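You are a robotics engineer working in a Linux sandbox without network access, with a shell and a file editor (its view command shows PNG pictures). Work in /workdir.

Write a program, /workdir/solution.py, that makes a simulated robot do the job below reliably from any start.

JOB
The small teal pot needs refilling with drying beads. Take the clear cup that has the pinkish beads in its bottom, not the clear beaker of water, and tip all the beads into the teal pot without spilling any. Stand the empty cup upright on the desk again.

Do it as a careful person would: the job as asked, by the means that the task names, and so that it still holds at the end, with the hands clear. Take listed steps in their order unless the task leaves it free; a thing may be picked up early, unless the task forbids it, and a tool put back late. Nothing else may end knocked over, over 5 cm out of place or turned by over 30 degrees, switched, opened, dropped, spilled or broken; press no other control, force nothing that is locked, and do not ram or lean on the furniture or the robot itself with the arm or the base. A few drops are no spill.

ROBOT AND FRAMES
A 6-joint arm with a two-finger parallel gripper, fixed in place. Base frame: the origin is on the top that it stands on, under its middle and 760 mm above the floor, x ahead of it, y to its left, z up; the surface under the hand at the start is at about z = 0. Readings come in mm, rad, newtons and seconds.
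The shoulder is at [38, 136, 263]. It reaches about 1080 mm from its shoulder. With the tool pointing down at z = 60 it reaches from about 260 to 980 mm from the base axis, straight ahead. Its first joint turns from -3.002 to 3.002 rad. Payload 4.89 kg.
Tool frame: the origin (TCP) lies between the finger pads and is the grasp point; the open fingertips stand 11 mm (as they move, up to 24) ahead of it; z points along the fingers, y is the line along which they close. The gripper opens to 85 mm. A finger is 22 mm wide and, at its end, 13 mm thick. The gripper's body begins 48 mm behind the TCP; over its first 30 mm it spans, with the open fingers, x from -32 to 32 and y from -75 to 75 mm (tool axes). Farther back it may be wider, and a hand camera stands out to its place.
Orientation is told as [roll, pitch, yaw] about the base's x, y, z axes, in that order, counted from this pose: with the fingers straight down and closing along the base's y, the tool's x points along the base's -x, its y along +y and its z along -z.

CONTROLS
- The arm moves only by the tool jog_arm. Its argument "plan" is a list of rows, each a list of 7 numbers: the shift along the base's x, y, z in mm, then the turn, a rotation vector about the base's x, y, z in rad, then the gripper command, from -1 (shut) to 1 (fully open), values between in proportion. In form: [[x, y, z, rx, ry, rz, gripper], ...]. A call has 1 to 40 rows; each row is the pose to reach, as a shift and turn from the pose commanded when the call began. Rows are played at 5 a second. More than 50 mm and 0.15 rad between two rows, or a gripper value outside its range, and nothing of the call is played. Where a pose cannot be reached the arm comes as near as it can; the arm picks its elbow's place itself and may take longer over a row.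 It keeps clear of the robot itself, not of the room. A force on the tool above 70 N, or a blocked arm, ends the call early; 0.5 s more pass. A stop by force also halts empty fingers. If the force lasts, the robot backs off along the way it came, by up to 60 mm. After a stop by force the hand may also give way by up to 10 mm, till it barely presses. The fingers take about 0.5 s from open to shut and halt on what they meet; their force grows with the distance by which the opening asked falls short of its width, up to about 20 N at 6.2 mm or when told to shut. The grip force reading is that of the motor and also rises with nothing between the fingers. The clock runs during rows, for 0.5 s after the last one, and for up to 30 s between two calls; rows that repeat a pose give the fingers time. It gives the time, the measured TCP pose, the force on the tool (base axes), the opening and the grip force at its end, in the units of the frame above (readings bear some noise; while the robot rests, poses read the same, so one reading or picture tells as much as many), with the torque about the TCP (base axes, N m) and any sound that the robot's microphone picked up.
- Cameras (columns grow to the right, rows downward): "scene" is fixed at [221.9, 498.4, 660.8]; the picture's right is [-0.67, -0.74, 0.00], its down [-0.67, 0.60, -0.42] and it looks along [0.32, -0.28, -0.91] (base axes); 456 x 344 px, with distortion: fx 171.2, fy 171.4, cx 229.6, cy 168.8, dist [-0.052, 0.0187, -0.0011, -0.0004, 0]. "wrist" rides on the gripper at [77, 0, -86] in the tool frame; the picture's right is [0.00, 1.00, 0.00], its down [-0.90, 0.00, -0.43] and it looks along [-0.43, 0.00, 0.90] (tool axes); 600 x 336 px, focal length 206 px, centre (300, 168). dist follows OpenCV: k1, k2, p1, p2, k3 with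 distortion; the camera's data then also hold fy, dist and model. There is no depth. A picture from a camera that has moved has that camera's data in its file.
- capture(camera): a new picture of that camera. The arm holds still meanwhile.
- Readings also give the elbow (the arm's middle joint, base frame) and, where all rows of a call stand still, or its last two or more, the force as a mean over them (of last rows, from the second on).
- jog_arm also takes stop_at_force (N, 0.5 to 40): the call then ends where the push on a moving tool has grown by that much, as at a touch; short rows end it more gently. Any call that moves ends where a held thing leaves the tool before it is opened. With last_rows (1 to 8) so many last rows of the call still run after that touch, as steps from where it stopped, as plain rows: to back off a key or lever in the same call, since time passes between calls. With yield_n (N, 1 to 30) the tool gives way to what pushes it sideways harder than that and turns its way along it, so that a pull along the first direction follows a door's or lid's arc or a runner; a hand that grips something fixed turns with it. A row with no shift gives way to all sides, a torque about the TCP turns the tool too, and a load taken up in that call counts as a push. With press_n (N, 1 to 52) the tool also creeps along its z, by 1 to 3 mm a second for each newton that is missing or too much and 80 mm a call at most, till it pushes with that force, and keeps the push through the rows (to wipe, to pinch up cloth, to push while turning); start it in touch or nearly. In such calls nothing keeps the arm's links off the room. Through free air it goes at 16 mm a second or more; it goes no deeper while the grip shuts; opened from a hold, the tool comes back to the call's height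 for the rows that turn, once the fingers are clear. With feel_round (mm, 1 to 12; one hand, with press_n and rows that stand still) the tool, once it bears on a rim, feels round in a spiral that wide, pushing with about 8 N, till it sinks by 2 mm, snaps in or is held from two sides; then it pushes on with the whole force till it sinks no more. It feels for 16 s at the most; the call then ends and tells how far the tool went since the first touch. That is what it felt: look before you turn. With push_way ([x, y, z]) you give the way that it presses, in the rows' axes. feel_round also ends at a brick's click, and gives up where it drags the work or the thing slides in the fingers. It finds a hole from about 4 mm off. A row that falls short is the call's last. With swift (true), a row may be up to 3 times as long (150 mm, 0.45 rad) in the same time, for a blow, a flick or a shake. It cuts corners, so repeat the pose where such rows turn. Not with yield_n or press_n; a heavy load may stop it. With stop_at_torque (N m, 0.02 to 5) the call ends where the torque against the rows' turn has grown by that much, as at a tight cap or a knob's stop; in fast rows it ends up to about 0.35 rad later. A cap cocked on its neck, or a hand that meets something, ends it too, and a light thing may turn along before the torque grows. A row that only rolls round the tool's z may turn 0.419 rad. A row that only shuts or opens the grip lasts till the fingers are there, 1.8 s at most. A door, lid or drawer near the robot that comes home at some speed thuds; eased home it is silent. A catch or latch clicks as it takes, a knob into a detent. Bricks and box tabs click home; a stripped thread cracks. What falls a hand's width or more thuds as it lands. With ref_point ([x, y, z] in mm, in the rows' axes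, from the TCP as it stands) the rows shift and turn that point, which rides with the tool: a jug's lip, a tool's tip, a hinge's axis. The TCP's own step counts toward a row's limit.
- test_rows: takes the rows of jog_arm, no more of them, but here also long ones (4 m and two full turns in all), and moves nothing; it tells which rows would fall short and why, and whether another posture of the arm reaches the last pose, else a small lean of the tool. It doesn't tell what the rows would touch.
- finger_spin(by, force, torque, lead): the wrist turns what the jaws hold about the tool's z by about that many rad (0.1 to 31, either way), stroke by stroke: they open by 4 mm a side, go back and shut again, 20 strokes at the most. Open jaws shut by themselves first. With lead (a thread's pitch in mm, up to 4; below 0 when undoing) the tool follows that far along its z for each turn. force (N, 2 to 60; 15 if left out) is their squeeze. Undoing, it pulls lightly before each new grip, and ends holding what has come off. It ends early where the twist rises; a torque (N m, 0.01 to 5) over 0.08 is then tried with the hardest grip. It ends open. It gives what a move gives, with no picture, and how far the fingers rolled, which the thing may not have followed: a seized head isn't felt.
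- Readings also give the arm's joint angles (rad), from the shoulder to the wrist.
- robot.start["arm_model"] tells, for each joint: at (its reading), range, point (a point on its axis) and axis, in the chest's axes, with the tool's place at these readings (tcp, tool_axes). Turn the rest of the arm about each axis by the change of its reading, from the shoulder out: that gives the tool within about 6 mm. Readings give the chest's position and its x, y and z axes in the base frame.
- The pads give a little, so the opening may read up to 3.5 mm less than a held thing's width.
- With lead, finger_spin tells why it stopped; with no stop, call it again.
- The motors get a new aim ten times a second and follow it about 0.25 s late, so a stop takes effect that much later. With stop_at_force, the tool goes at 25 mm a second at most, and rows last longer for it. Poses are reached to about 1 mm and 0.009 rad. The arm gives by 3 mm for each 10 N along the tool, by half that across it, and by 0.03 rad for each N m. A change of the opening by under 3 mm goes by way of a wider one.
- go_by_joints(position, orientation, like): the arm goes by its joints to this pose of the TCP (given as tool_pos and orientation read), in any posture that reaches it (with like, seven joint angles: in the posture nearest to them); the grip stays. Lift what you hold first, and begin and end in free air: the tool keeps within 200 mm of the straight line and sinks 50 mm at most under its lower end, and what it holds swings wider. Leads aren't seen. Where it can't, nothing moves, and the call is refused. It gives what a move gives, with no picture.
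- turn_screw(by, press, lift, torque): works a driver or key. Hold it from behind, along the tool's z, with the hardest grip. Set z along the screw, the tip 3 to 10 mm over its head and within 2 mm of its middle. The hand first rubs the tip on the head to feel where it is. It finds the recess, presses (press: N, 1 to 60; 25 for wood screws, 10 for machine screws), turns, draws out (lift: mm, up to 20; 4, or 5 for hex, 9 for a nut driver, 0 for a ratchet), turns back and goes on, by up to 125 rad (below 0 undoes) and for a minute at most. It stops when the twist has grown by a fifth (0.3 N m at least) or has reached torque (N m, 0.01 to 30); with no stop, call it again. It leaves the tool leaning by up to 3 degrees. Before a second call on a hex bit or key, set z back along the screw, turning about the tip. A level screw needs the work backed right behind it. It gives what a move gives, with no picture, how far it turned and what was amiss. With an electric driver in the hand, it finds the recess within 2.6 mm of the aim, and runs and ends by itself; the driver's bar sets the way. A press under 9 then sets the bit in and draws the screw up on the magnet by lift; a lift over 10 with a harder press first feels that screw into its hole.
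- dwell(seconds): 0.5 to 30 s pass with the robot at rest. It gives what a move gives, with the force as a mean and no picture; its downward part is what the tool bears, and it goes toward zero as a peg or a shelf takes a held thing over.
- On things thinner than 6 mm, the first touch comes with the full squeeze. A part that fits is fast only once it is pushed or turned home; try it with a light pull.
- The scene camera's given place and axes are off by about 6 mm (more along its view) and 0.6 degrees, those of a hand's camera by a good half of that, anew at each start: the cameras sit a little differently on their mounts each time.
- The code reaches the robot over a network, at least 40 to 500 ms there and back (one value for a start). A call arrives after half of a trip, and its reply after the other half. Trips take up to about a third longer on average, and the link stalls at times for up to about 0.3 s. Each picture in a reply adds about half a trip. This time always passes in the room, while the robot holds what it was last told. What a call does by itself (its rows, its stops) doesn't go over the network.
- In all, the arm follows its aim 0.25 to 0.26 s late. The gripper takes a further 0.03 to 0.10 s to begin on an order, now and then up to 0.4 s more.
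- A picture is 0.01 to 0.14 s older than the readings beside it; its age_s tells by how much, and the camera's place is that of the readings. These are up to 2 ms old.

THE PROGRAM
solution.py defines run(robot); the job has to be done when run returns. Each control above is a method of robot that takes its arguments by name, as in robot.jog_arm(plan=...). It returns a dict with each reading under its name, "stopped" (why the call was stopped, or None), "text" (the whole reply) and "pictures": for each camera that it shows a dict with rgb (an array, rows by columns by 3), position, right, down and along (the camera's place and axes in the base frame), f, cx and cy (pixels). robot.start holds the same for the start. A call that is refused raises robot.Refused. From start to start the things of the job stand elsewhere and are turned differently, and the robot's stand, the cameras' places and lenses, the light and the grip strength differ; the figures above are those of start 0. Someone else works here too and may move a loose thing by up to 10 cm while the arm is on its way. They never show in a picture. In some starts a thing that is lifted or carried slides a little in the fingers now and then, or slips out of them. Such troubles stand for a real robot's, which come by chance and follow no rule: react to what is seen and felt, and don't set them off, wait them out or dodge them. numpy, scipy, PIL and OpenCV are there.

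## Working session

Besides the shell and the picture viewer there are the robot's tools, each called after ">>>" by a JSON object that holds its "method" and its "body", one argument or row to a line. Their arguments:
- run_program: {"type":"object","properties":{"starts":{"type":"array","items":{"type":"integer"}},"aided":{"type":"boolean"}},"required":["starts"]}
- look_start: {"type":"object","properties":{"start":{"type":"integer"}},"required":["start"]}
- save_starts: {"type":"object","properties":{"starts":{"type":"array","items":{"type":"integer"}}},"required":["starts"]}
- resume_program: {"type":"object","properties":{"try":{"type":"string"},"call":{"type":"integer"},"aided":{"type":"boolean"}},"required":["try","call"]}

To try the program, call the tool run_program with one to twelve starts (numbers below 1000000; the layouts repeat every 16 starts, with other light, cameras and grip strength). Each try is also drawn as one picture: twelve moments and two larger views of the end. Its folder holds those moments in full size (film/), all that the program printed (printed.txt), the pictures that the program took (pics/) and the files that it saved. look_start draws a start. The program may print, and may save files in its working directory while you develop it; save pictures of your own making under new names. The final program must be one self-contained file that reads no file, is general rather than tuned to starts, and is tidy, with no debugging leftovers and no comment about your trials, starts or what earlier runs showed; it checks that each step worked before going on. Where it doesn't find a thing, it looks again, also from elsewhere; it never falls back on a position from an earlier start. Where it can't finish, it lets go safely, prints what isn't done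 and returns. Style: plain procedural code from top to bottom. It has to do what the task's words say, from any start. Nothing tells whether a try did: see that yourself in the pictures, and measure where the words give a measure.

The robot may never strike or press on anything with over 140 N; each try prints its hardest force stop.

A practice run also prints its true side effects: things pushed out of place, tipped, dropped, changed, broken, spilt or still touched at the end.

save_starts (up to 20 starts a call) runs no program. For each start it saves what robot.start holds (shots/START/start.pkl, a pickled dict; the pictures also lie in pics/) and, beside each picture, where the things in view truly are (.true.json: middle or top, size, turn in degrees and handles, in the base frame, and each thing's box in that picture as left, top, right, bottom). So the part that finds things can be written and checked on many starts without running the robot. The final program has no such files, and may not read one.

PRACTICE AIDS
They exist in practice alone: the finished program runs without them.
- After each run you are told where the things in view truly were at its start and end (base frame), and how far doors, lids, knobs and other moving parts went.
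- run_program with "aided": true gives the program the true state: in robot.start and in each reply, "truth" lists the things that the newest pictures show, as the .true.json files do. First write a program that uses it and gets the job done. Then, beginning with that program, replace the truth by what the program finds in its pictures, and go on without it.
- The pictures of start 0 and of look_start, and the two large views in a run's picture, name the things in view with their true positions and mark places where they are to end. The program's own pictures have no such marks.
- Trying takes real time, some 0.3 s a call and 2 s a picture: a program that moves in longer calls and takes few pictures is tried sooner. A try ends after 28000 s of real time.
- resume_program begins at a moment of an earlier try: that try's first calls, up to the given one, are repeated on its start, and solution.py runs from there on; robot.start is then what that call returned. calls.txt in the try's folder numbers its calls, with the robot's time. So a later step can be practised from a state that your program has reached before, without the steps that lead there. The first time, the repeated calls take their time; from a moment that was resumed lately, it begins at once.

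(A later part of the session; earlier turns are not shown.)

View /workdir/dev/sc.png

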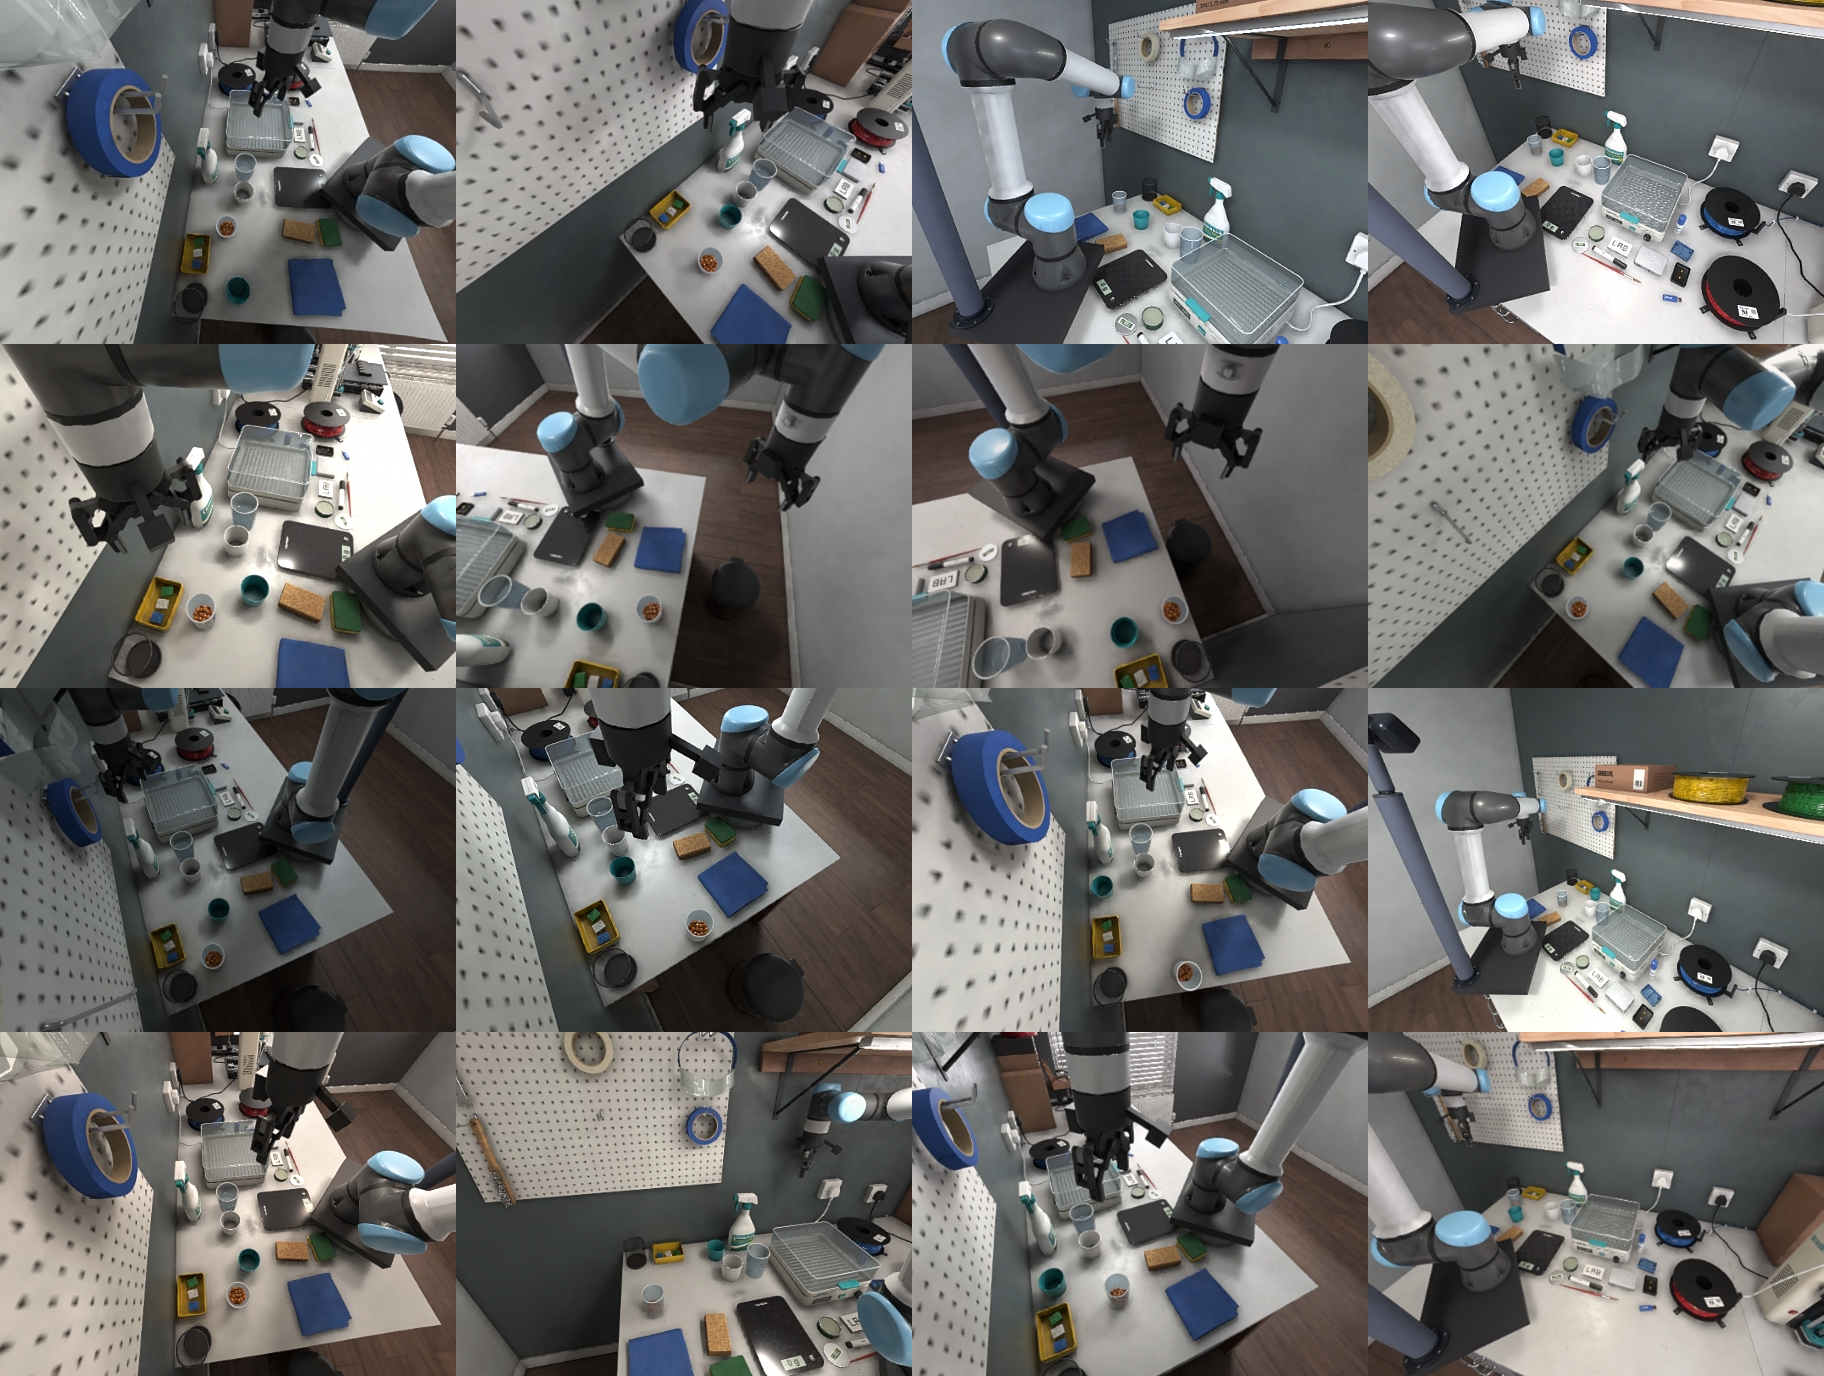

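View /workdir/dev/wr.png

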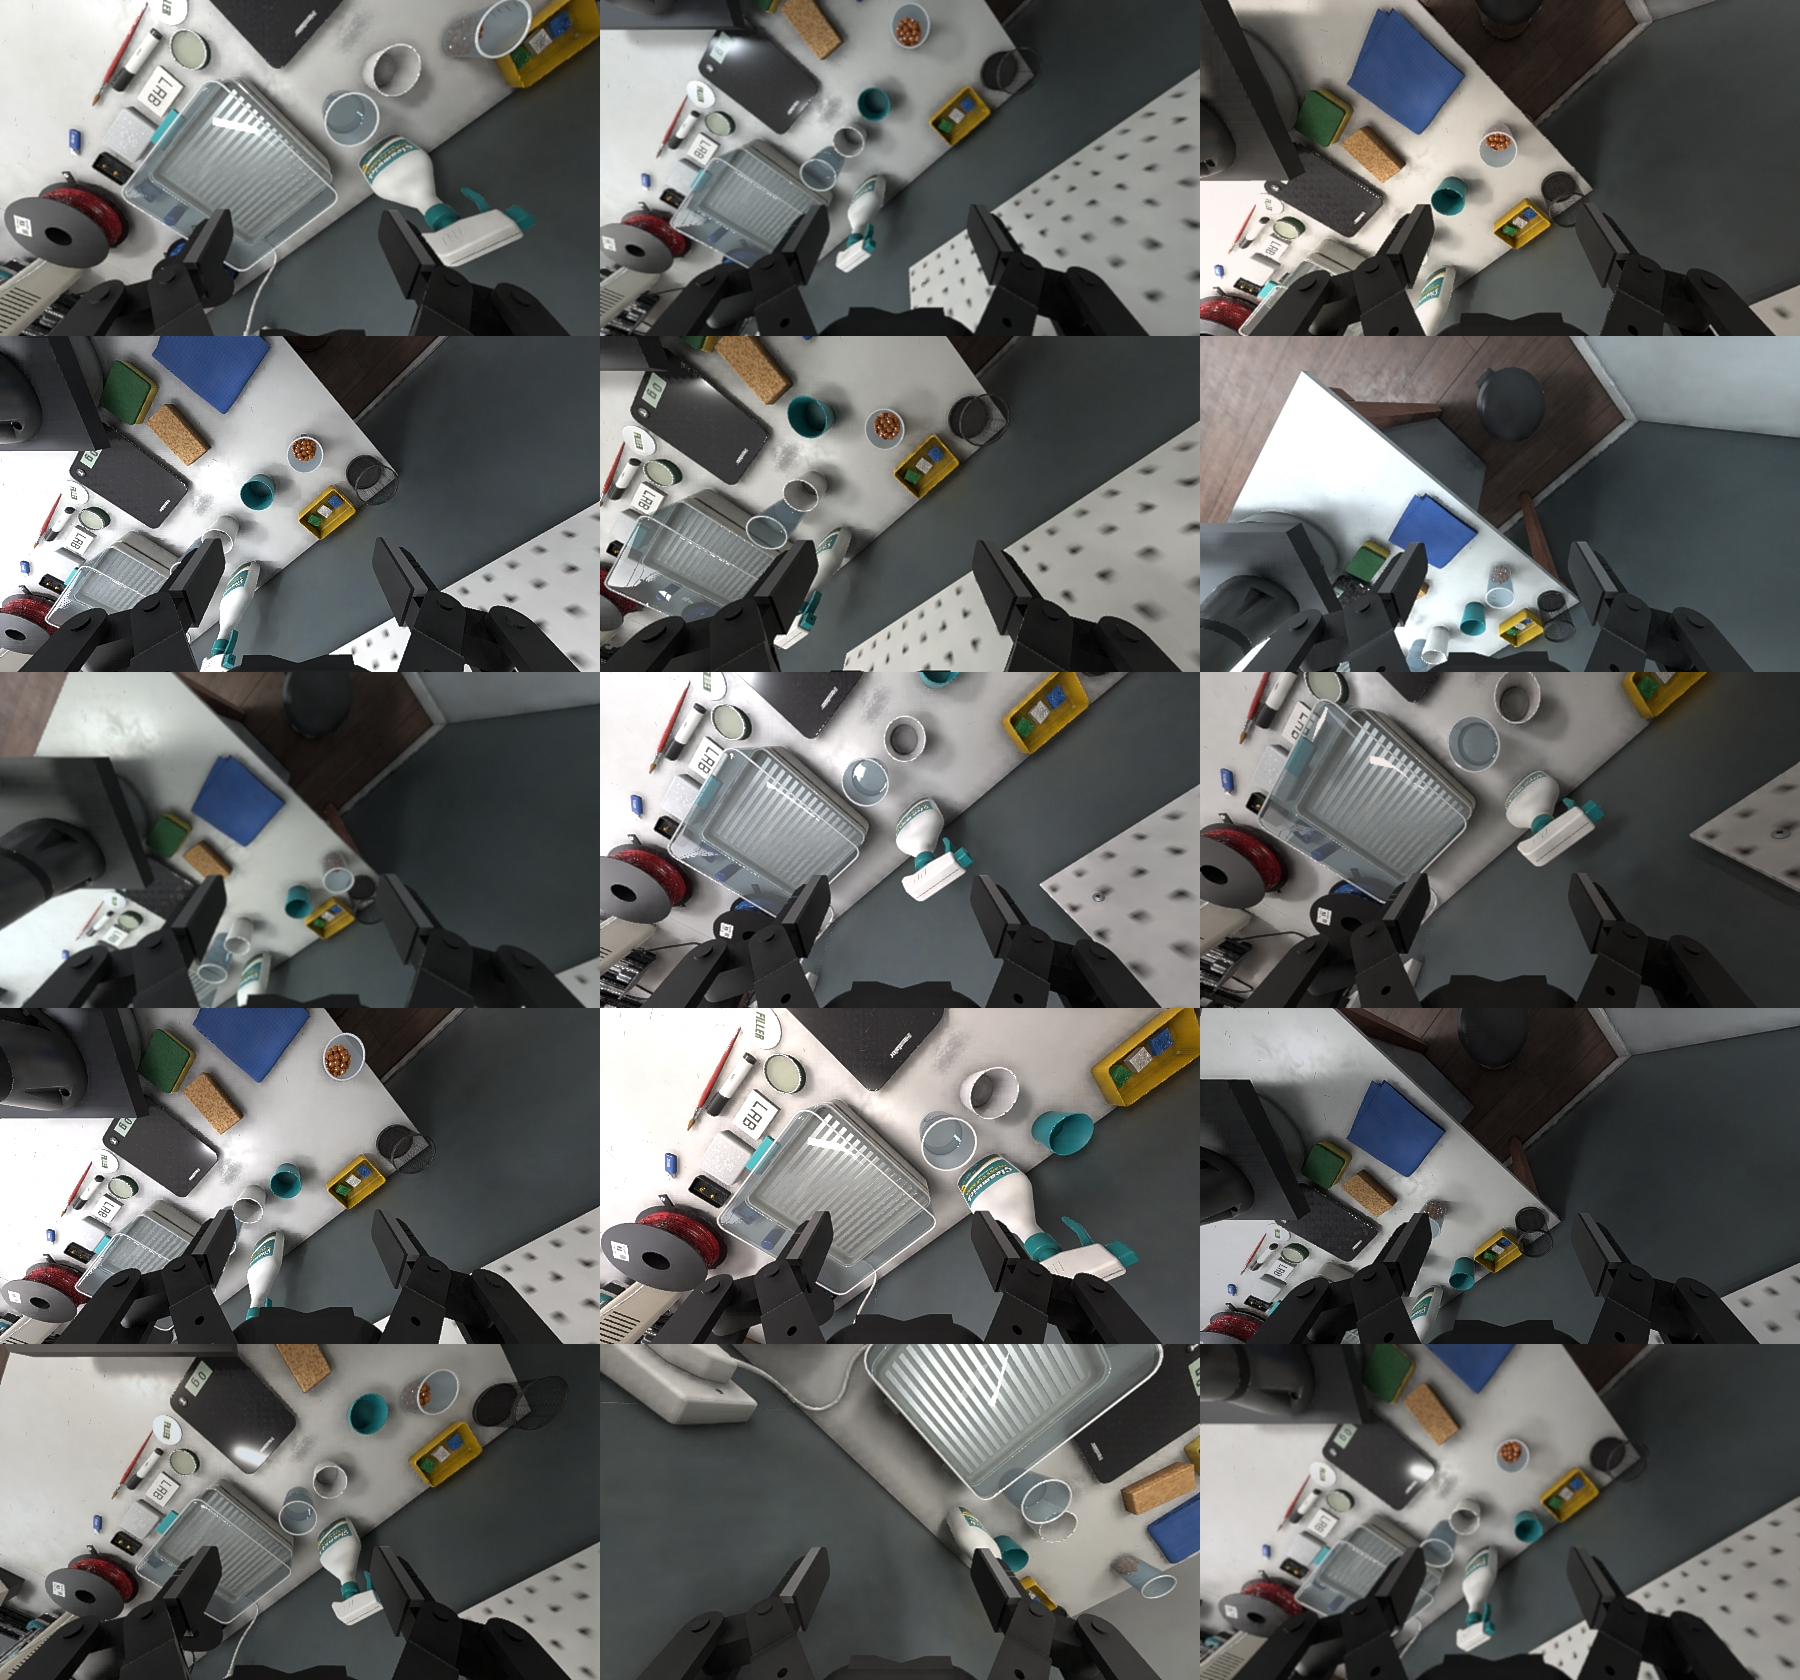

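```bash
cd /workdir; cat > dev/k0.py <<'E'
import pickle, json, numpy as np
from scipy.spatial.transform import Rotation as Rot
np.set_printoptions(precision=2,suppress=True,linewidth=150)
for i in [0,1,5,13]:
    s=pickle.load(open(f'shots/{i}/start.pkl','rb'))
    m=s['arm_model']
    P=np.array(m['point']);A=np.array(m['axis']);q=np.array(m['at'])
    # undo the joints to get the zero pose
    tcp=np.array(m['tcp']);T=np.array(m['tool_axes']).T
    for j in range(7):
        if j==2: continue
        R=Rot.from_rotvec(-q[j]*A[j]/np.linalg.norm(A[j])).as_matrix()
        P[j+1:]=(P[j+1:]-P[j])@R.T+P[j];A[j+1:]=A[j+1:]@R.T;tcp=R@(tcp-P[j])+P[j];T=R@T
    print(i,np.hstack([P,A]),tcp,T,m['range'],sep='\n')
for i in range(16):
    s=pickle.load(open(f'shots/{i}/start.pkl','rb'))
    print(i,s['joint angles'],{k:v for k,v in s['pictures']['wrist'].items() if k not in('rgb','right','down','age_s')},np.array(s['pictures']['wrist']['position'])-s['tool_pos'])
E
python3 dev/k0.py | cut -c1-260
```

```text
0
[[ 60.     0.     0.     0.     0.     1.  ]
 [ 60.01 137.95   0.     0.     1.     0.  ]
 [ 60.01 137.95   0.     0.     0.     0.  ]
 [ 60.02   6.98 425.07   0.     1.    -0.  ]
 [ 60.05   6.96 817.06  -0.    -1.    -0.  ]
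 [ 60.03 133.98 817.06  -1.     0.    -0.  ]
 [160.1  233.97 817.07   0.     1.     0.  ]]
[160.01 375.97 817.07]
[[-1. -0.  0.]
 [ 0. -0.  1.]
 [-0.  1.  0.]]
[[-2.96706, 2.96706], [-1.65806, 1.95477], [0.0, 0.0], [0.03491, 2.86234], [-1.15192, 4.76475], [-2.96706, 2.96706], [-3.05433, 3.05433]]
1
[[ 60.     0.     0.     0.     0.     1.  ]
 [ 60.04 138.     0.    -0.     1.     0.  ]
 [ 60.04 138.     0.     0.     0.     0.  ]
 [ 59.94   7.02 425.03  -0.     1.    -0.  ]
 [ 59.83   6.95 817.04   0.    -1.    -0.  ]
 [ 59.8  133.99 817.04  -1.    -0.    -0.  ]
 [159.81 234.   817.09  -0.     1.     0.  ]]
[159.8  376.1  817.09]
[[-1. -0. -0.]
 [-0. -0.  1.]
 [-0.  1.  0.]]
[[-2.96706, 2.96706], [-1.65806, 1.95477], [0.0, 0.0], [0.03491, 2.86234], [-1.15192, 4.76475], [-2.96706, 2.96706], [-3.05433, 3.05433]]
5
[[ 60.     0.     0.     0.     0.     1.  ]
 [ 60.01 137.98   0.     0.     1.     0.  ]
 [ 60.01 137.98   0.     0.     0.     0.  ]
 [ 59.95   7.   425.05   0.     1.     0.  ]
 [ 59.94   6.97 817.09  -0.    -1.    -0.  ]
 [ 59.89 134.03 817.09  -1.     0.     0.  ]
 [159.92 234.01 817.02   0.     1.     0.  ]]
[159.92 376.11 817.02]
[[-1.  0.  0.]
 [ 0. -0.  1.]
 [ 0.  1.  0.]]
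[[-2.96706, 2.96706], [-1.65806, 1.95477], [0.0, 0.0], [0.03491, 2.86234], [-1.15192, 4.76475], [-2.96706, 2.96706], [-3.05433, 3.05433]]
13
[[ 60.     0.     0.     0.     0.     1.  ]
 [ 59.94 137.99   0.    -0.     1.     0.  ]
 [ 59.94 137.99   0.     0.     0.     0.  ]
 [ 59.93   6.97 425.08  -0.     1.     0.  ]
 [ 59.92   7.02 817.17   0.    -1.    -0.  ]
 [ 59.85 134.02 817.17  -1.    -0.     0.  ]
 [159.86 234.03 817.14   0.     1.    -0.  ]]
[159.87 376.13 817.17]
[[-1.  0.  0.]
 [ 0.  0.  1.]
 [ 0.  1. -0.]]
[[-2.96706, 2.96706], [-1.65806, 1.95477], [0.0, 0.0], [0.03491, 2.86234], [-1.15192, 4.76475], [-2.96706, 2.96706], [-3.05433, 3.05433]]
0 [0.159, -0.244, 0.0, 2.07, 1.827, 1.571, 0.159] {'position': array([334. , 191.5, 420.7]), 'along': array([ 0.43, -0.  , -0.9 ]), 'f': 205.9, 'cx': 300.0, 'cy': 168.0} [-76.7  -0.7  86.6]
1 [0.759, -0.075, 0.0, 1.674, 1.599, 1.571, 0.759] {'position': array([223.4, 413.5, 520.4]), 'along': array([ 0.43, -0.  , -0.9 ]), 'f': 205.9, 'cx': 300.0, 'cy': 168.0} [-77.7  -0.3  86.4]
2 [1.318, 0.021, 0.0, 1.831, 1.852, 1.571, 1.318] {'position': array([-24.7, 504.3, 423.7]), 'along': array([ 0.43,  0.  , -0.9 ]), 'f': 205.9, 'cx': 300.0, 'cy': 168.0} [-76.2   0.9  86.7]
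3 [1.107, -0.017, 0.0, 1.733, 1.716, 1.571, 1.107] {'position': array([ 78.9, 490.1, 475.8]), 'along': array([ 0.43, -0.  , -0.9 ]), 'f': 205.9, 'cx': 300.0, 'cy': 168.0} [-76.2   0.4  86.7]
4 [0.918, 0.084, 0.0, 1.641, 1.724, 1.571, 0.916] {'position': array([193.7, 496.6, 471.5]), 'along': array([ 0.43,  0.  , -0.9 ]), 'f': 205.9, 'cx': 300.0, 'cy': 168.0} [-77.6  -0.1  86.8]
5 [1.883, 0.265, 0.0, 1.545, 1.81, 1.571, 1.883] {'position': array([-326.4,  523.5,  424.5]), 'along': array([ 0.43,  0.  , -0.9 ]), 'f': 205.9, 'cx': 300.0, 'cy': 168.0} [-77.    0.8  86.6]
6 [1.557, -0.042, 0.0, 1.772, 1.73, 1.571, 1.557] {'position': array([-144.2,  470.5,  469.8]), 'along': array([ 0.43, -0.  , -0.9 ]), 'f': 205.9, 'cx': 300.0, 'cy': 168.0} [-76.5  -0.6  86.6]
7 [0.358, -0.049, 0.0, 1.789, 1.74, 1.571, 0.358] {'position': array([371.5, 289. , 466.2]), 'along': array([ 0.43, -0.  , -0.9 ]), 'f': 205.9, 'cx': 300.0, 'cy': 168.0} [-77.5   0.1  86.3]
8 [0.374, 0.026, 0.0, 1.744, 1.768, 1.569, 0.372] {'position': array([395.6, 305. , 455. ]), 'along': array([ 0.43,  0.  , -0.9 ]), 'f': 205.9, 'cx': 300.0, 'cy': 168.0} [-76.5  -0.5  86.9]
9 [1.009, -0.171, 0.0, 1.883, 1.714, 1.571, 1.009] {'position': array([ 92.4, 423.8, 470.5]), 'along': array([ 0.43,  0.  , -0.9 ]), 'f': 205.9, 'cx': 300.0, 'cy': 168.0} [-76.2   0.4  86.3]
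10 [0.068, -0.232, 0.0, 2.124, 1.892, 1.571, 0.068] {'position': array([347.9, 159.4, 397.5]), 'along': array([ 0.43,  0.  , -0.9 ]), 'f': 205.9, 'cx': 300.0, 'cy': 168.0} [-76.2   0.   86.5]
11 [1.515, 0.152, 0.0, 1.6, 1.754, 1.571, 1.515] {'position': array([-120.2,  556.2,  456.3]), 'along': array([ 0.43, -0.  , -0.9 ]), 'f': 205.9, 'cx': 300.0, 'cy': 168.0} [-77.2  -0.6  86.6]
12 [0.347, -0.431, 0.0, 1.993, 1.562, 1.571, 0.347] {'position': array([232.8, 232.7, 496.8]), 'along': array([ 0.43,  0.  , -0.9 ]), 'f': 205.9, 'cx': 300.0, 'cy': 168.0} [-77.4  -0.3  86.7]
13 [-1.025, 0.157, 0.0, 1.665, 1.822, 1.571, -1.026] {'position': array([ 381.8, -396.5,  429.5]), 'along': array([ 0.43,  0.  , -0.9 ]), 'f': 205.9, 'cx': 300.0, 'cy': 168.0} [-76.3   0.8  86.4]
14 [0.857, -0.253, 0.0, 1.845, 1.592, 1.571, 0.857] {'position': array([134.5, 378.6, 510.7]), 'along': array([ 0.43, -0.  , -0.9 ]), 'f': 205.9, 'cx': 300.0, 'cy': 168.0} [-76.9  -0.7  86.8]
15 [1.271, 0.087, 0.0, 1.623, 1.71, 1.571, 1.271] {'position': array([ 11. , 540.7, 476.5]), 'along': array([ 0.43,  0.  , -0.9 ]), 'f': 205.9, 'cx': 300.0, 'cy': 168.0} [-76.2  -0.7  86.5]
```

```bash
cd /workdir; cat > dev/xlib.py <<'E'
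import pickle
import numpy as np
from scipy.spatial.transform import Rotation as Rot
DOWN = np.diag([-1.0, 1.0, -1.0])
def pose(r):
    return np.array(r['tool_pos'], float), Rot.from_euler('xyz', r['orientation']).as_matrix() @ DOWN
def rz(a): return Rot.from_rotvec([0,0,a]).as_matrix()
def hand(az, lean):
    # fingers lean towards azimuth az
    return rz(az) @ Rot.from_rotvec([0,-lean,0]).as_matrix() @ DOWN
class S: pass
def go(robot, pts, grip=1.0, step=35, astep=0.12, hold=1, **kw):
    p0,R0 = pose(S.r)
    rows=[];p,R=p0,R0
    for p1,R1 in pts:
        p1=np.array(p1,float)
        w=Rot.from_matrix(R1@R.T).as_rotvec()
        n=max(1,int(np.ceil(max(np.linalg.norm(p1-p)/step,np.linalg.norm(w)/astep))))
        for k in range(1,n+1):
            rows.append((p+(p1-p)*k/n,Rot.from_rotvec(w*k/n).as_matrix()@R))
        p,R=p1,R1
    rows+= [rows[-1]]*hold
    while rows:
        p0,R0=pose(S.r)
        plan=[list(map(float,[*(a-p0),*Rot.from_matrix(b@R0.T).as_rotvec(),grip])) for a,b in rows[:24]]
        rows=rows[24:]
        S.r=robot.jog_arm(plan=plan,**kw)
        if S.r['stopped']:
            print('STOP',S.r['stopped']);break
    return S.r
def truth(r,name):
    for t in r.get('truth',[]):
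        if t['name']==name: return t
E
cat > dev/x1.py <<'E'
def run(robot):
    S.r=robot.start
    print(robot.start.keys())
    cup=np.array(truth(S.r,'desiccant cup')['centre']);pot=np.array(truth(S.r,'desiccant pot')['centre'])
    B=np.array([60,0,0.])
    p,R=pose(S.r)
    az0=np.arctan2(p[1],p[0]-60)
    m=(cup+pot)/2;az=np.arctan2(m[1],m[0]-60)
    cyl=lambda a,r,z:B+[r*np.cos(a),r*np.sin(a),z]
    log=[]
    def shot(tag):
        r=S.r
        if 'wrist' not in r['pictures']: r=robot.capture(camera='wrist')
        log.append((tag,r))
    go(robot,[(cyl(az0,400,400),R)])
    print(S.r['text'],S.r['pictures'].keys(),S.r.keys())
    n=int(abs(az-az0)/0.2)+1
    go(robot,[(cyl(az0+(az-az0)*k/n,400,400),hand(az*k/n,0)) for k in range(1,n+1)])
    shot('mid')
    for da,r,z,lean in [(-0.5,380,380,0),(-0.25,460,350,-0.2),(0,380,300,-0.1),(0.25,460,350,-0.2),(0.5,380,380,0),(0,500,380,-0.3)]:
        go(robot,[(cyl(az+da,r,z),hand(az+da,lean))]);shot('sv')
    for o,tag in((cup,'cup'),(pot,'pot')):
        a=np.arctan2(o[1],o[0]-60);r=np.hypot(o[1],o[0]-60)
        go(robot,[(cyl(a,r-120,330),hand(a,0))])
        if tag=='cup':
            go(robot,[(cyl(a,r-20,180),hand(a,0))]);shot(tag)
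            go(robot,[(cyl(a,r-60,130),hand(a,0.4))]);shot(tag)
            go(robot,[(cyl(a,r-120,330),hand(a,0))])
        else: shot(tag)
    pickle.dump(log,open('log.pkl','wb'))
E
cat dev/xlib.py dev/x1.py > solution.py
```

```text
(no output)
```

>>> {"method": "run_program", "body": {
  "starts": [0],
  "aided": true
}}

```text
start 0: the program ran to its end; ended at 26 s after 23 calls; force stops 0; side effects: none; picture: runs/003_start0/film.png
truly, at the start (base frame, mm): desiccant cup middle [279.0, 460.0, 43.0], turned -118.0 degrees; desiccant pot middle [120.0, 554.0, 30.0], turned 156.0 degrees; spray bottle trigger middle [466.0, 390.0, 225.0], turned to -0.0 degrees (shut 0.0, open 20.0); dryer lid middle [513.0, 75.0, 124.0], turned to -0.0 degrees (shut 0.0, open 95.0); water beaker middle [400.0, 265.0, 55.0], turned -45.0 degrees; spray bottle middle [491.0, 364.0, 135.0], turned -45.0 degrees; filament dryer middle [519.0, 81.0, 36.0], turned -45.0 degrees; brush cup middle [332.0, 332.0, 38.0], turned -45.0 degrees; masking tape middle [388.0, 505.0, 515.0], turned 124.0 degrees; bench scale middle [202.0, 131.0, 9.0], turned -45.0 degrees; filler tin middle [304.0, 0.0, 11.0], turned -45.0 degrees; printed plaque middle [373.0, -73.0, 7.0], turned -45.0 degrees; glue stick middle [605.0, -67.0, 49.0], turned -45.0 degrees; filler tin lid middle [235.0, -26.0, 3.0], turned -20.0 degrees; safety goggles middle [381.0, 500.0, 679.0], turned 135.0 degrees; dryer plug middle [820.0, 84.0, 221.0], turned -45.0 degrees
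truly, at the end (base frame, mm): desiccant cup middle [279.0, 460.0, 43.0], turned -118.0 degrees; desiccant pot middle [120.0, 554.0, 30.0], turned 156.0 degrees; masking tape middle [388.0, 505.0, 515.0], turned 124.0 degrees; sanding block middle [102.0, 272.0, 15.0], turned 35.0 degrees; folded cleaning cloth middle [-49.0, 361.0, 10.0], turned -41.0 degrees; spray bottle trigger middle [466.0, 390.0, 225.0], turned to -0.0 degrees (shut 0.0, open 20.0); pen pot middle [187.0, 675.0, 49.0], turned -45.0 degrees; brush cup middle [332.0, 332.0, 38.0], turned -45.0 degrees; failed print middle [285.0, 589.0, 10.0], turned -36.0 degrees; scrap tray middle [286.0, 590.0, 18.0], turned -45.0 degrees; failed print middle [260.0, 614.0, 8.0], turned -45.0 degrees; failed print middle [310.0, 564.0, 11.0], turned -27.0 degrees; sponge middle [25.0, 194.0, 16.0]; safety goggles middle [381.0, 500.0, 679.0], turned 135.0 degrees; water beaker middle [400.0, 265.0, 55.0], turned -45.0 degrees; bench scale middle [202.0, 131.0, 9.0], turned -45.0 degrees
truly, parts that move: spray bottle trigger turns from 0 (shut) to 20 (open) degrees: -0 at the start, -0 to -0 on the way, -0 at the end; dryer lid turns from 0 (shut) to 95 (open) degrees: -0 at the start, -0 to -0 on the way, -0 at the end
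dict_keys(['stopped', 'text', 'time_s', 'tool_pos', 'orientation', 'ft_force', 'wrist_torque', 'grip_width', 'grip_force', 'joint angles', 'elbow', 'chest position', 'chest axes', 'truth', 'pictures', 'arm_model'])
time_s: 1.2
tool_pos: [408.3, 191.1, 398.5]
orientation: [0.0, 0.004, 0.0]
ft_force: [0.5, 0.4, 0.1]
wrist_torque: [-0.06, 0.02, -0.02]
grip_width: 85.2
grip_force: 0.0
joint angles: [0.157, -0.276, 0.0, 1.925, 1.646, 1.569, 0.157]
elbow: [-54.4, -11.1, 671.2]
joints allow a turn about the tool's z of: [2.793, -3.142]
the wrist leant on something, up to 51 N
chest position: [-0.1, -0.0, 263.2]
chest axes: [[1.0, 0.0, 0.0003], [0.0, 1.0, 0.0], [-0.0003, 0.0, 1.0]]
hardest press of base, trunk or arm so far: 51 N dict_keys([]) dict_keys(['stopped', 'text', 'time_s', 'tool_pos', 'orientation', 'ft_force', 'wrist_torque', 'grip_width', 'grip_force', 'joint angles', 'elbow', "joints allow a turn about the tool's z of", 'the wrist leant on something, up to 51 N', 'chest position', 'chest axes', 'hardest press of base, trunk or arm so far', 'truth', 'pictures'])
```

View /workdir/runs/003_start0/film.png

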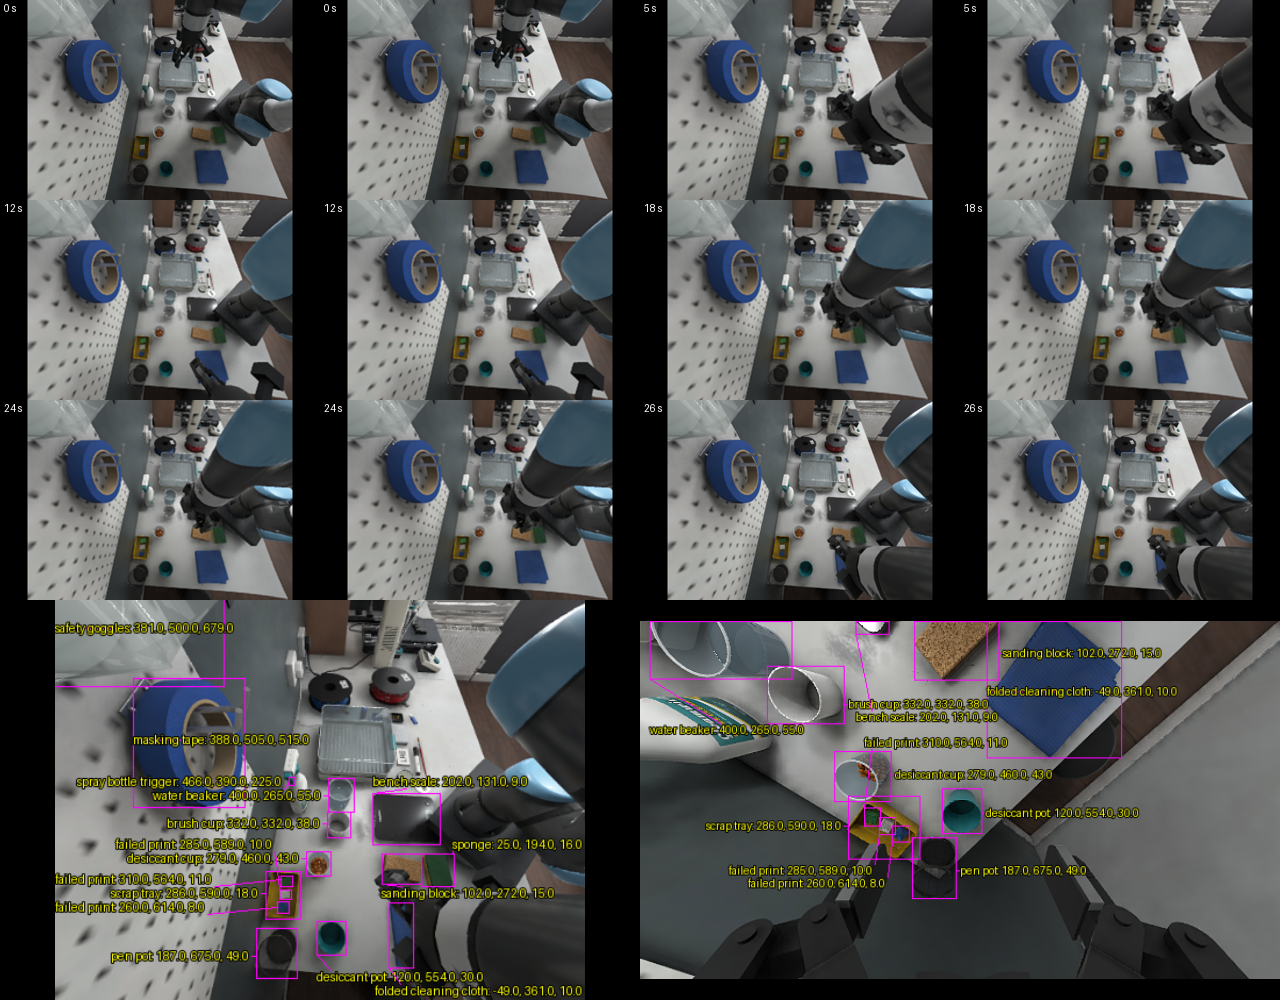

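```bash
cd /workdir; ls runs/003_start0 runs/003_start0/*/; cat runs/003_start0/calls.txt | cut -c1-150 | head -8; python3 -c "
import cv2,numpy as np
ims=[cv2.resize(cv2.imread(f'shots/{i}/pics/000_scene.png'),None,fx=1.7,fy=1.7,interpolation=cv2.INTER_CUBIC) for i in (2,11,13,3)]
cv2.imwrite('dev/a.png',np.vstack([np.hstack(ims[:2]),np.hstack(ims[2:])]))"
```

```text
runs/003_start0:
calls.txt
film
film.png
log.pkl
pics
printed.txt
solution.py

runs/003_start0/film/:
00_0s.png
01_0s.png
02_5s.png
03_5s.png
04_12s.png
05_12s.png
06_18s.png
07_18s.png
08_24s.png
09_24s.png
10_26s.png
11_26s.png

runs/003_start0/pics/:
000_scene.json
000_scene.png
000_wrist.json
000_wrist.png
004_wrist.json
004_wrist.png
006_wrist.json
006_wrist.png
008_wrist.json
008_wrist.png
010_wrist.json
010_wrist.png
013_wrist.json
013_wrist.png
015_wrist.json
015_wrist.png
017_wrist.json
017_wrist.png
021_wrist.json
021_wrist.png
023_wrist.json
023_wrist.png
027_wrist.json
027_wrist.png
1 1.2 s jog_arm
2 5.0 s jog_arm
3 5.1 s capture
4 6.0 s jog_arm
5 6.1 s capture
6 7.8 s jog_arm
7 7.9 s capture
8 9.8 s jog_arm
```

View /workdir/dev/a.png

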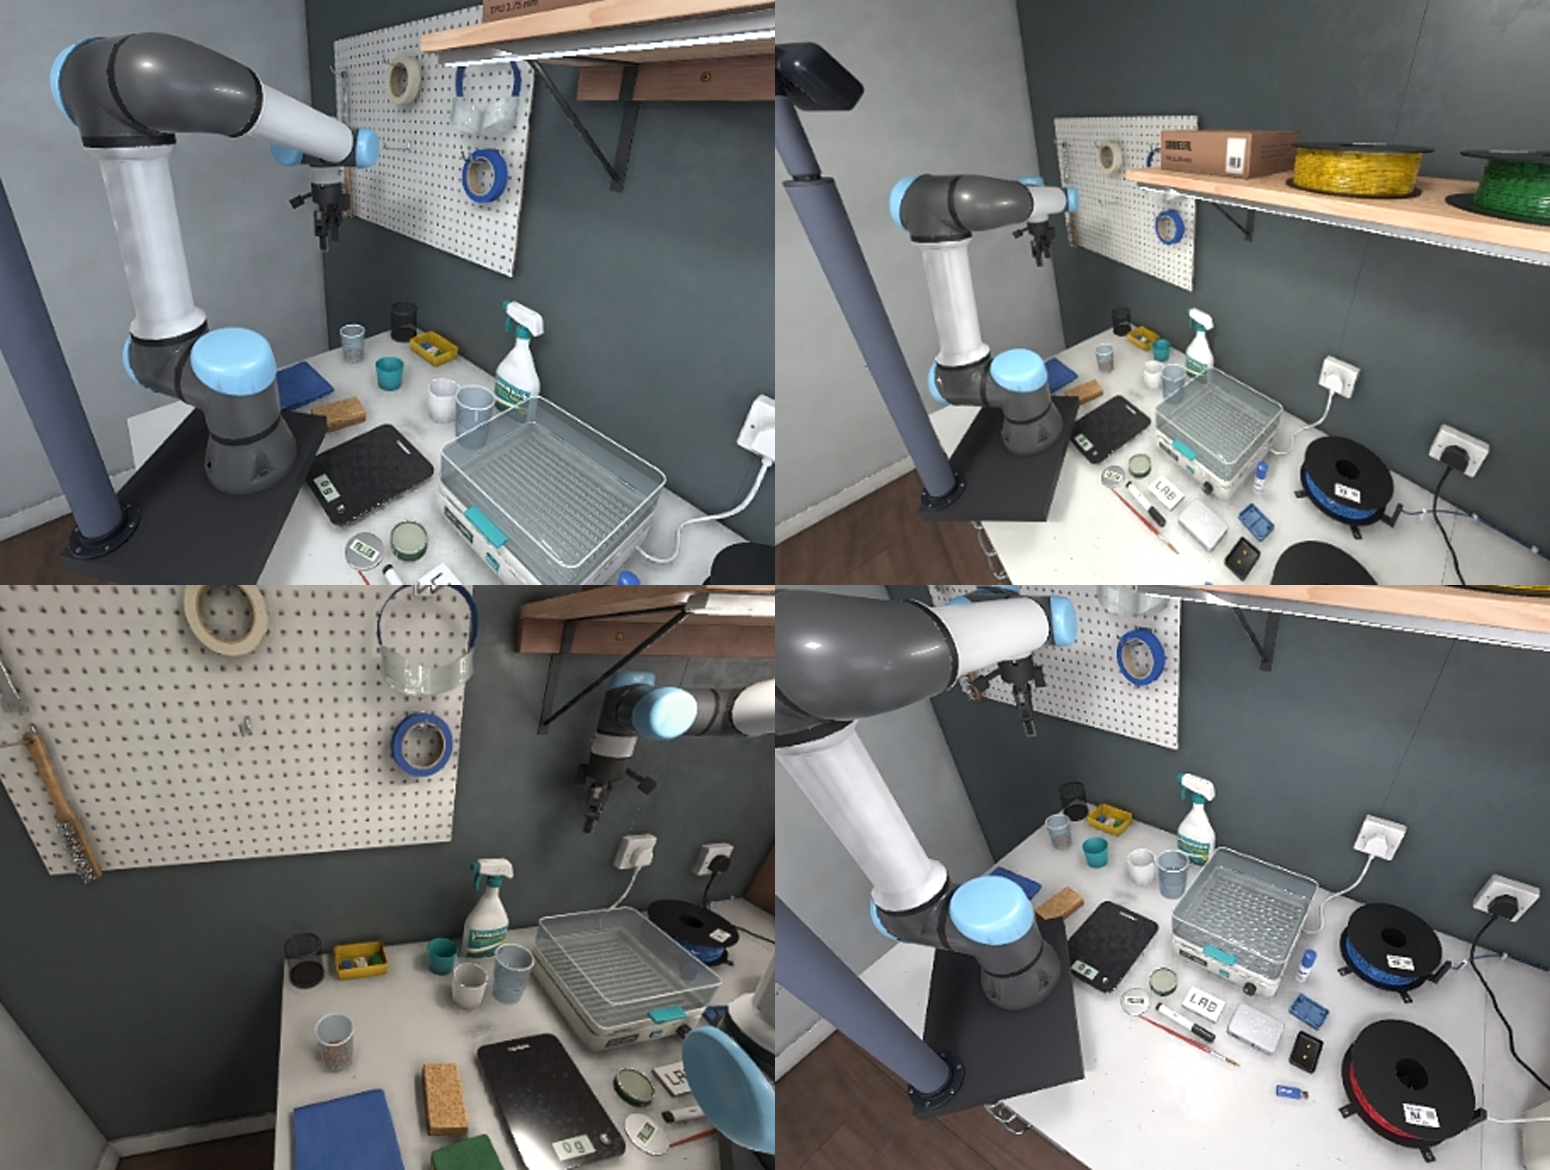

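```bash
cd /workdir; cat > dev/tri.py <<'E'
import pickle, json, numpy as np, cv2
np.set_printoptions(precision=0,suppress=True,linewidth=150)
def desk(i):
    c=np.sqrt(.5)
    if i==13: return np.array([[-c,-c,0],[c,-c,0],[0,0,1]]),np.array([350,0,0.])
    return np.array([[c,-c,0],[c,c,0],[0,0,1]]),np.array([0 if i in(0,8) else -50,0,0.])
def ray(i,u,v):
    p=pickle.load(open(f'shots/{i}/start.pkl','rb'))['pictures']['scene']
    K=np.array([[p['f'],0,p['cx']],[0,p['fy'],p['cy']],[0,0,1]])
    x=cv2.undistortPoints(np.array([[[u,v]]],float),K,np.array(p['dist']))[0,0]
    d=x[0]*p['right']+x[1]*p['down']+p['along'];R,o=desk(i)
    return R@p['position']+o,R@d/np.linalg.norm(d)
off={2:(0,0),11:(775,0),13:(0,585),3:(775,585)}
def tri(name,obs):
    A=np.zeros((3,3));b=np.zeros(3);rs=[]
    for i,u,v in obs:
        o,d=ray(i,(u-off[i][0])/1.7,(v-off[i][1])/1.7);M=np.eye(3)-np.outer(d,d);A+=M;b+=M@o;rs.append((o,M))
    x=np.linalg.solve(A,b);print(name,x,[round(np.linalg.norm(M@(x-o))) for o,M in rs])
tri('shelf corner',[(2,422,50),(11,1127,181)])
tri('bracket bottom',[(2,617,188),(11,1250,238),(13,543,730),(3,1267,667)])
tri('bracket top',[(2,535,65),(13,687,612)])
tri('pegboard corner',[(2,512,275),(11,1192,290),(13,450,840),(3,1178,747)])
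tri('light end',[(2,440,60),(11,1142,190)])
tri('spray top',[(2,520,303),(11,1200,309),(13,490,860),(3,1196,775)])
tri('dryer lid corner',[(2,530,397),(13,540,912),(3,1215,848)])
tri('dryer lid corner2',[(2,442,440),(13,645,1000),(3,1172,915)])
tri('plate corner',[(2,326,418),(11,1078,398),(3,1062,922)])
tri('plate corner2',[(11,1047,520),(3,1083,1075)])
tri('brush',[(13,90,880)]+[(13,90,880)]) if 0 else 0
o,d=ray(13,283/1.7,(958-585)/1.7);print('desk corner',o-d*o[2]/d[2])
o,d=ray(13,560/1.7,(913-585)/1.7);print('desk back',o-d*o[2]/d[2])
o,d=ray(13,410/1.7,(937-585)/1.7);print('desk back',o-d*o[2]/d[2])
E
python3 dev/tri.py; python3 -c "
import cv2,numpy as np,pickle
L=pickle.load(open('runs/003_start0/log.pkl','rb'))
ims=[r['pictures']['wrist']['rgb'] for t,r in L][:9]
cv2.imwrite('dev/a.png',np.vstack([np.hstack(ims[i*3:i*3+3]) for i in range(3)])[...,::-1])
for t in L[-1][1]['truth']: print(t['name'],t.get('centre'),t.get('size'))
"
```

```text
shelf corner [149. 271. 724.] [0, 0]
bracket bottom [192. 680. 531.] [4, 2, 2, 6]
bracket top [195. 415. 715.] [2, 2]
pegboard corner [ -1. 663. 307.] [6, 2, 2, 5]
light end [188. 270. 711.] [3, 3]
spray top [ 75. 610. 279.] [8, 2, 5, 9]
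dryer lid corner [182. 535. 154.] [5, 16, 11]
dryer lid corner2 [208. 272. 185.] [15, 7, 8]
plate corner [-12. 186. 123.] [7, 5, 12]
plate corner2 [213. -43.  89.] [7, 7]
desk corner [-409.  696.    0.]
desk back [392. 730.   0.]
desk back [-74. 714.   0.]
desiccant cup [279.0, 460.0, 43.0] [68.0, 66.0, 85.0]
desiccant pot [120.0, 554.0, 30.0] [72.0, 70.0, 60.0]
masking tape [388.0, 505.0, 515.0] [112.0, 112.0, 25.0]
sanding block [102.0, 272.0, 15.0] [110.0, 62.0, 30.0]
folded cleaning cloth [-49.0, 361.0, 10.0] [161.0, 168.0, 20.0]
spray bottle trigger [466.0, 390.0, 225.0] None
pen pot [187.0, 675.0, 49.0] [80.0, 80.0, 98.0]
brush cup [332.0, 332.0, 38.0] [72.0, 70.0, 75.0]
failed print [285.0, 589.0, 10.0] [24.0, 30.0, 11.0]
scrap tray [286.0, 590.0, 18.0] [120.0, 85.0, 35.0]
failed print [260.0, 614.0, 8.0] [24.0, 30.0, 8.0]
failed print [310.0, 564.0, 11.0] [24.0, 30.0, 14.0]
sponge [25.0, 194.0, 16.0] None
safety goggles [381.0, 500.0, 679.0] [164.0, 159.0, 76.0]
water beaker [400.0, 265.0, 55.0] [80.0, 78.0, 110.0]
bench scale [202.0, 131.0, 9.0] [170.0, 220.0, 18.0]
```

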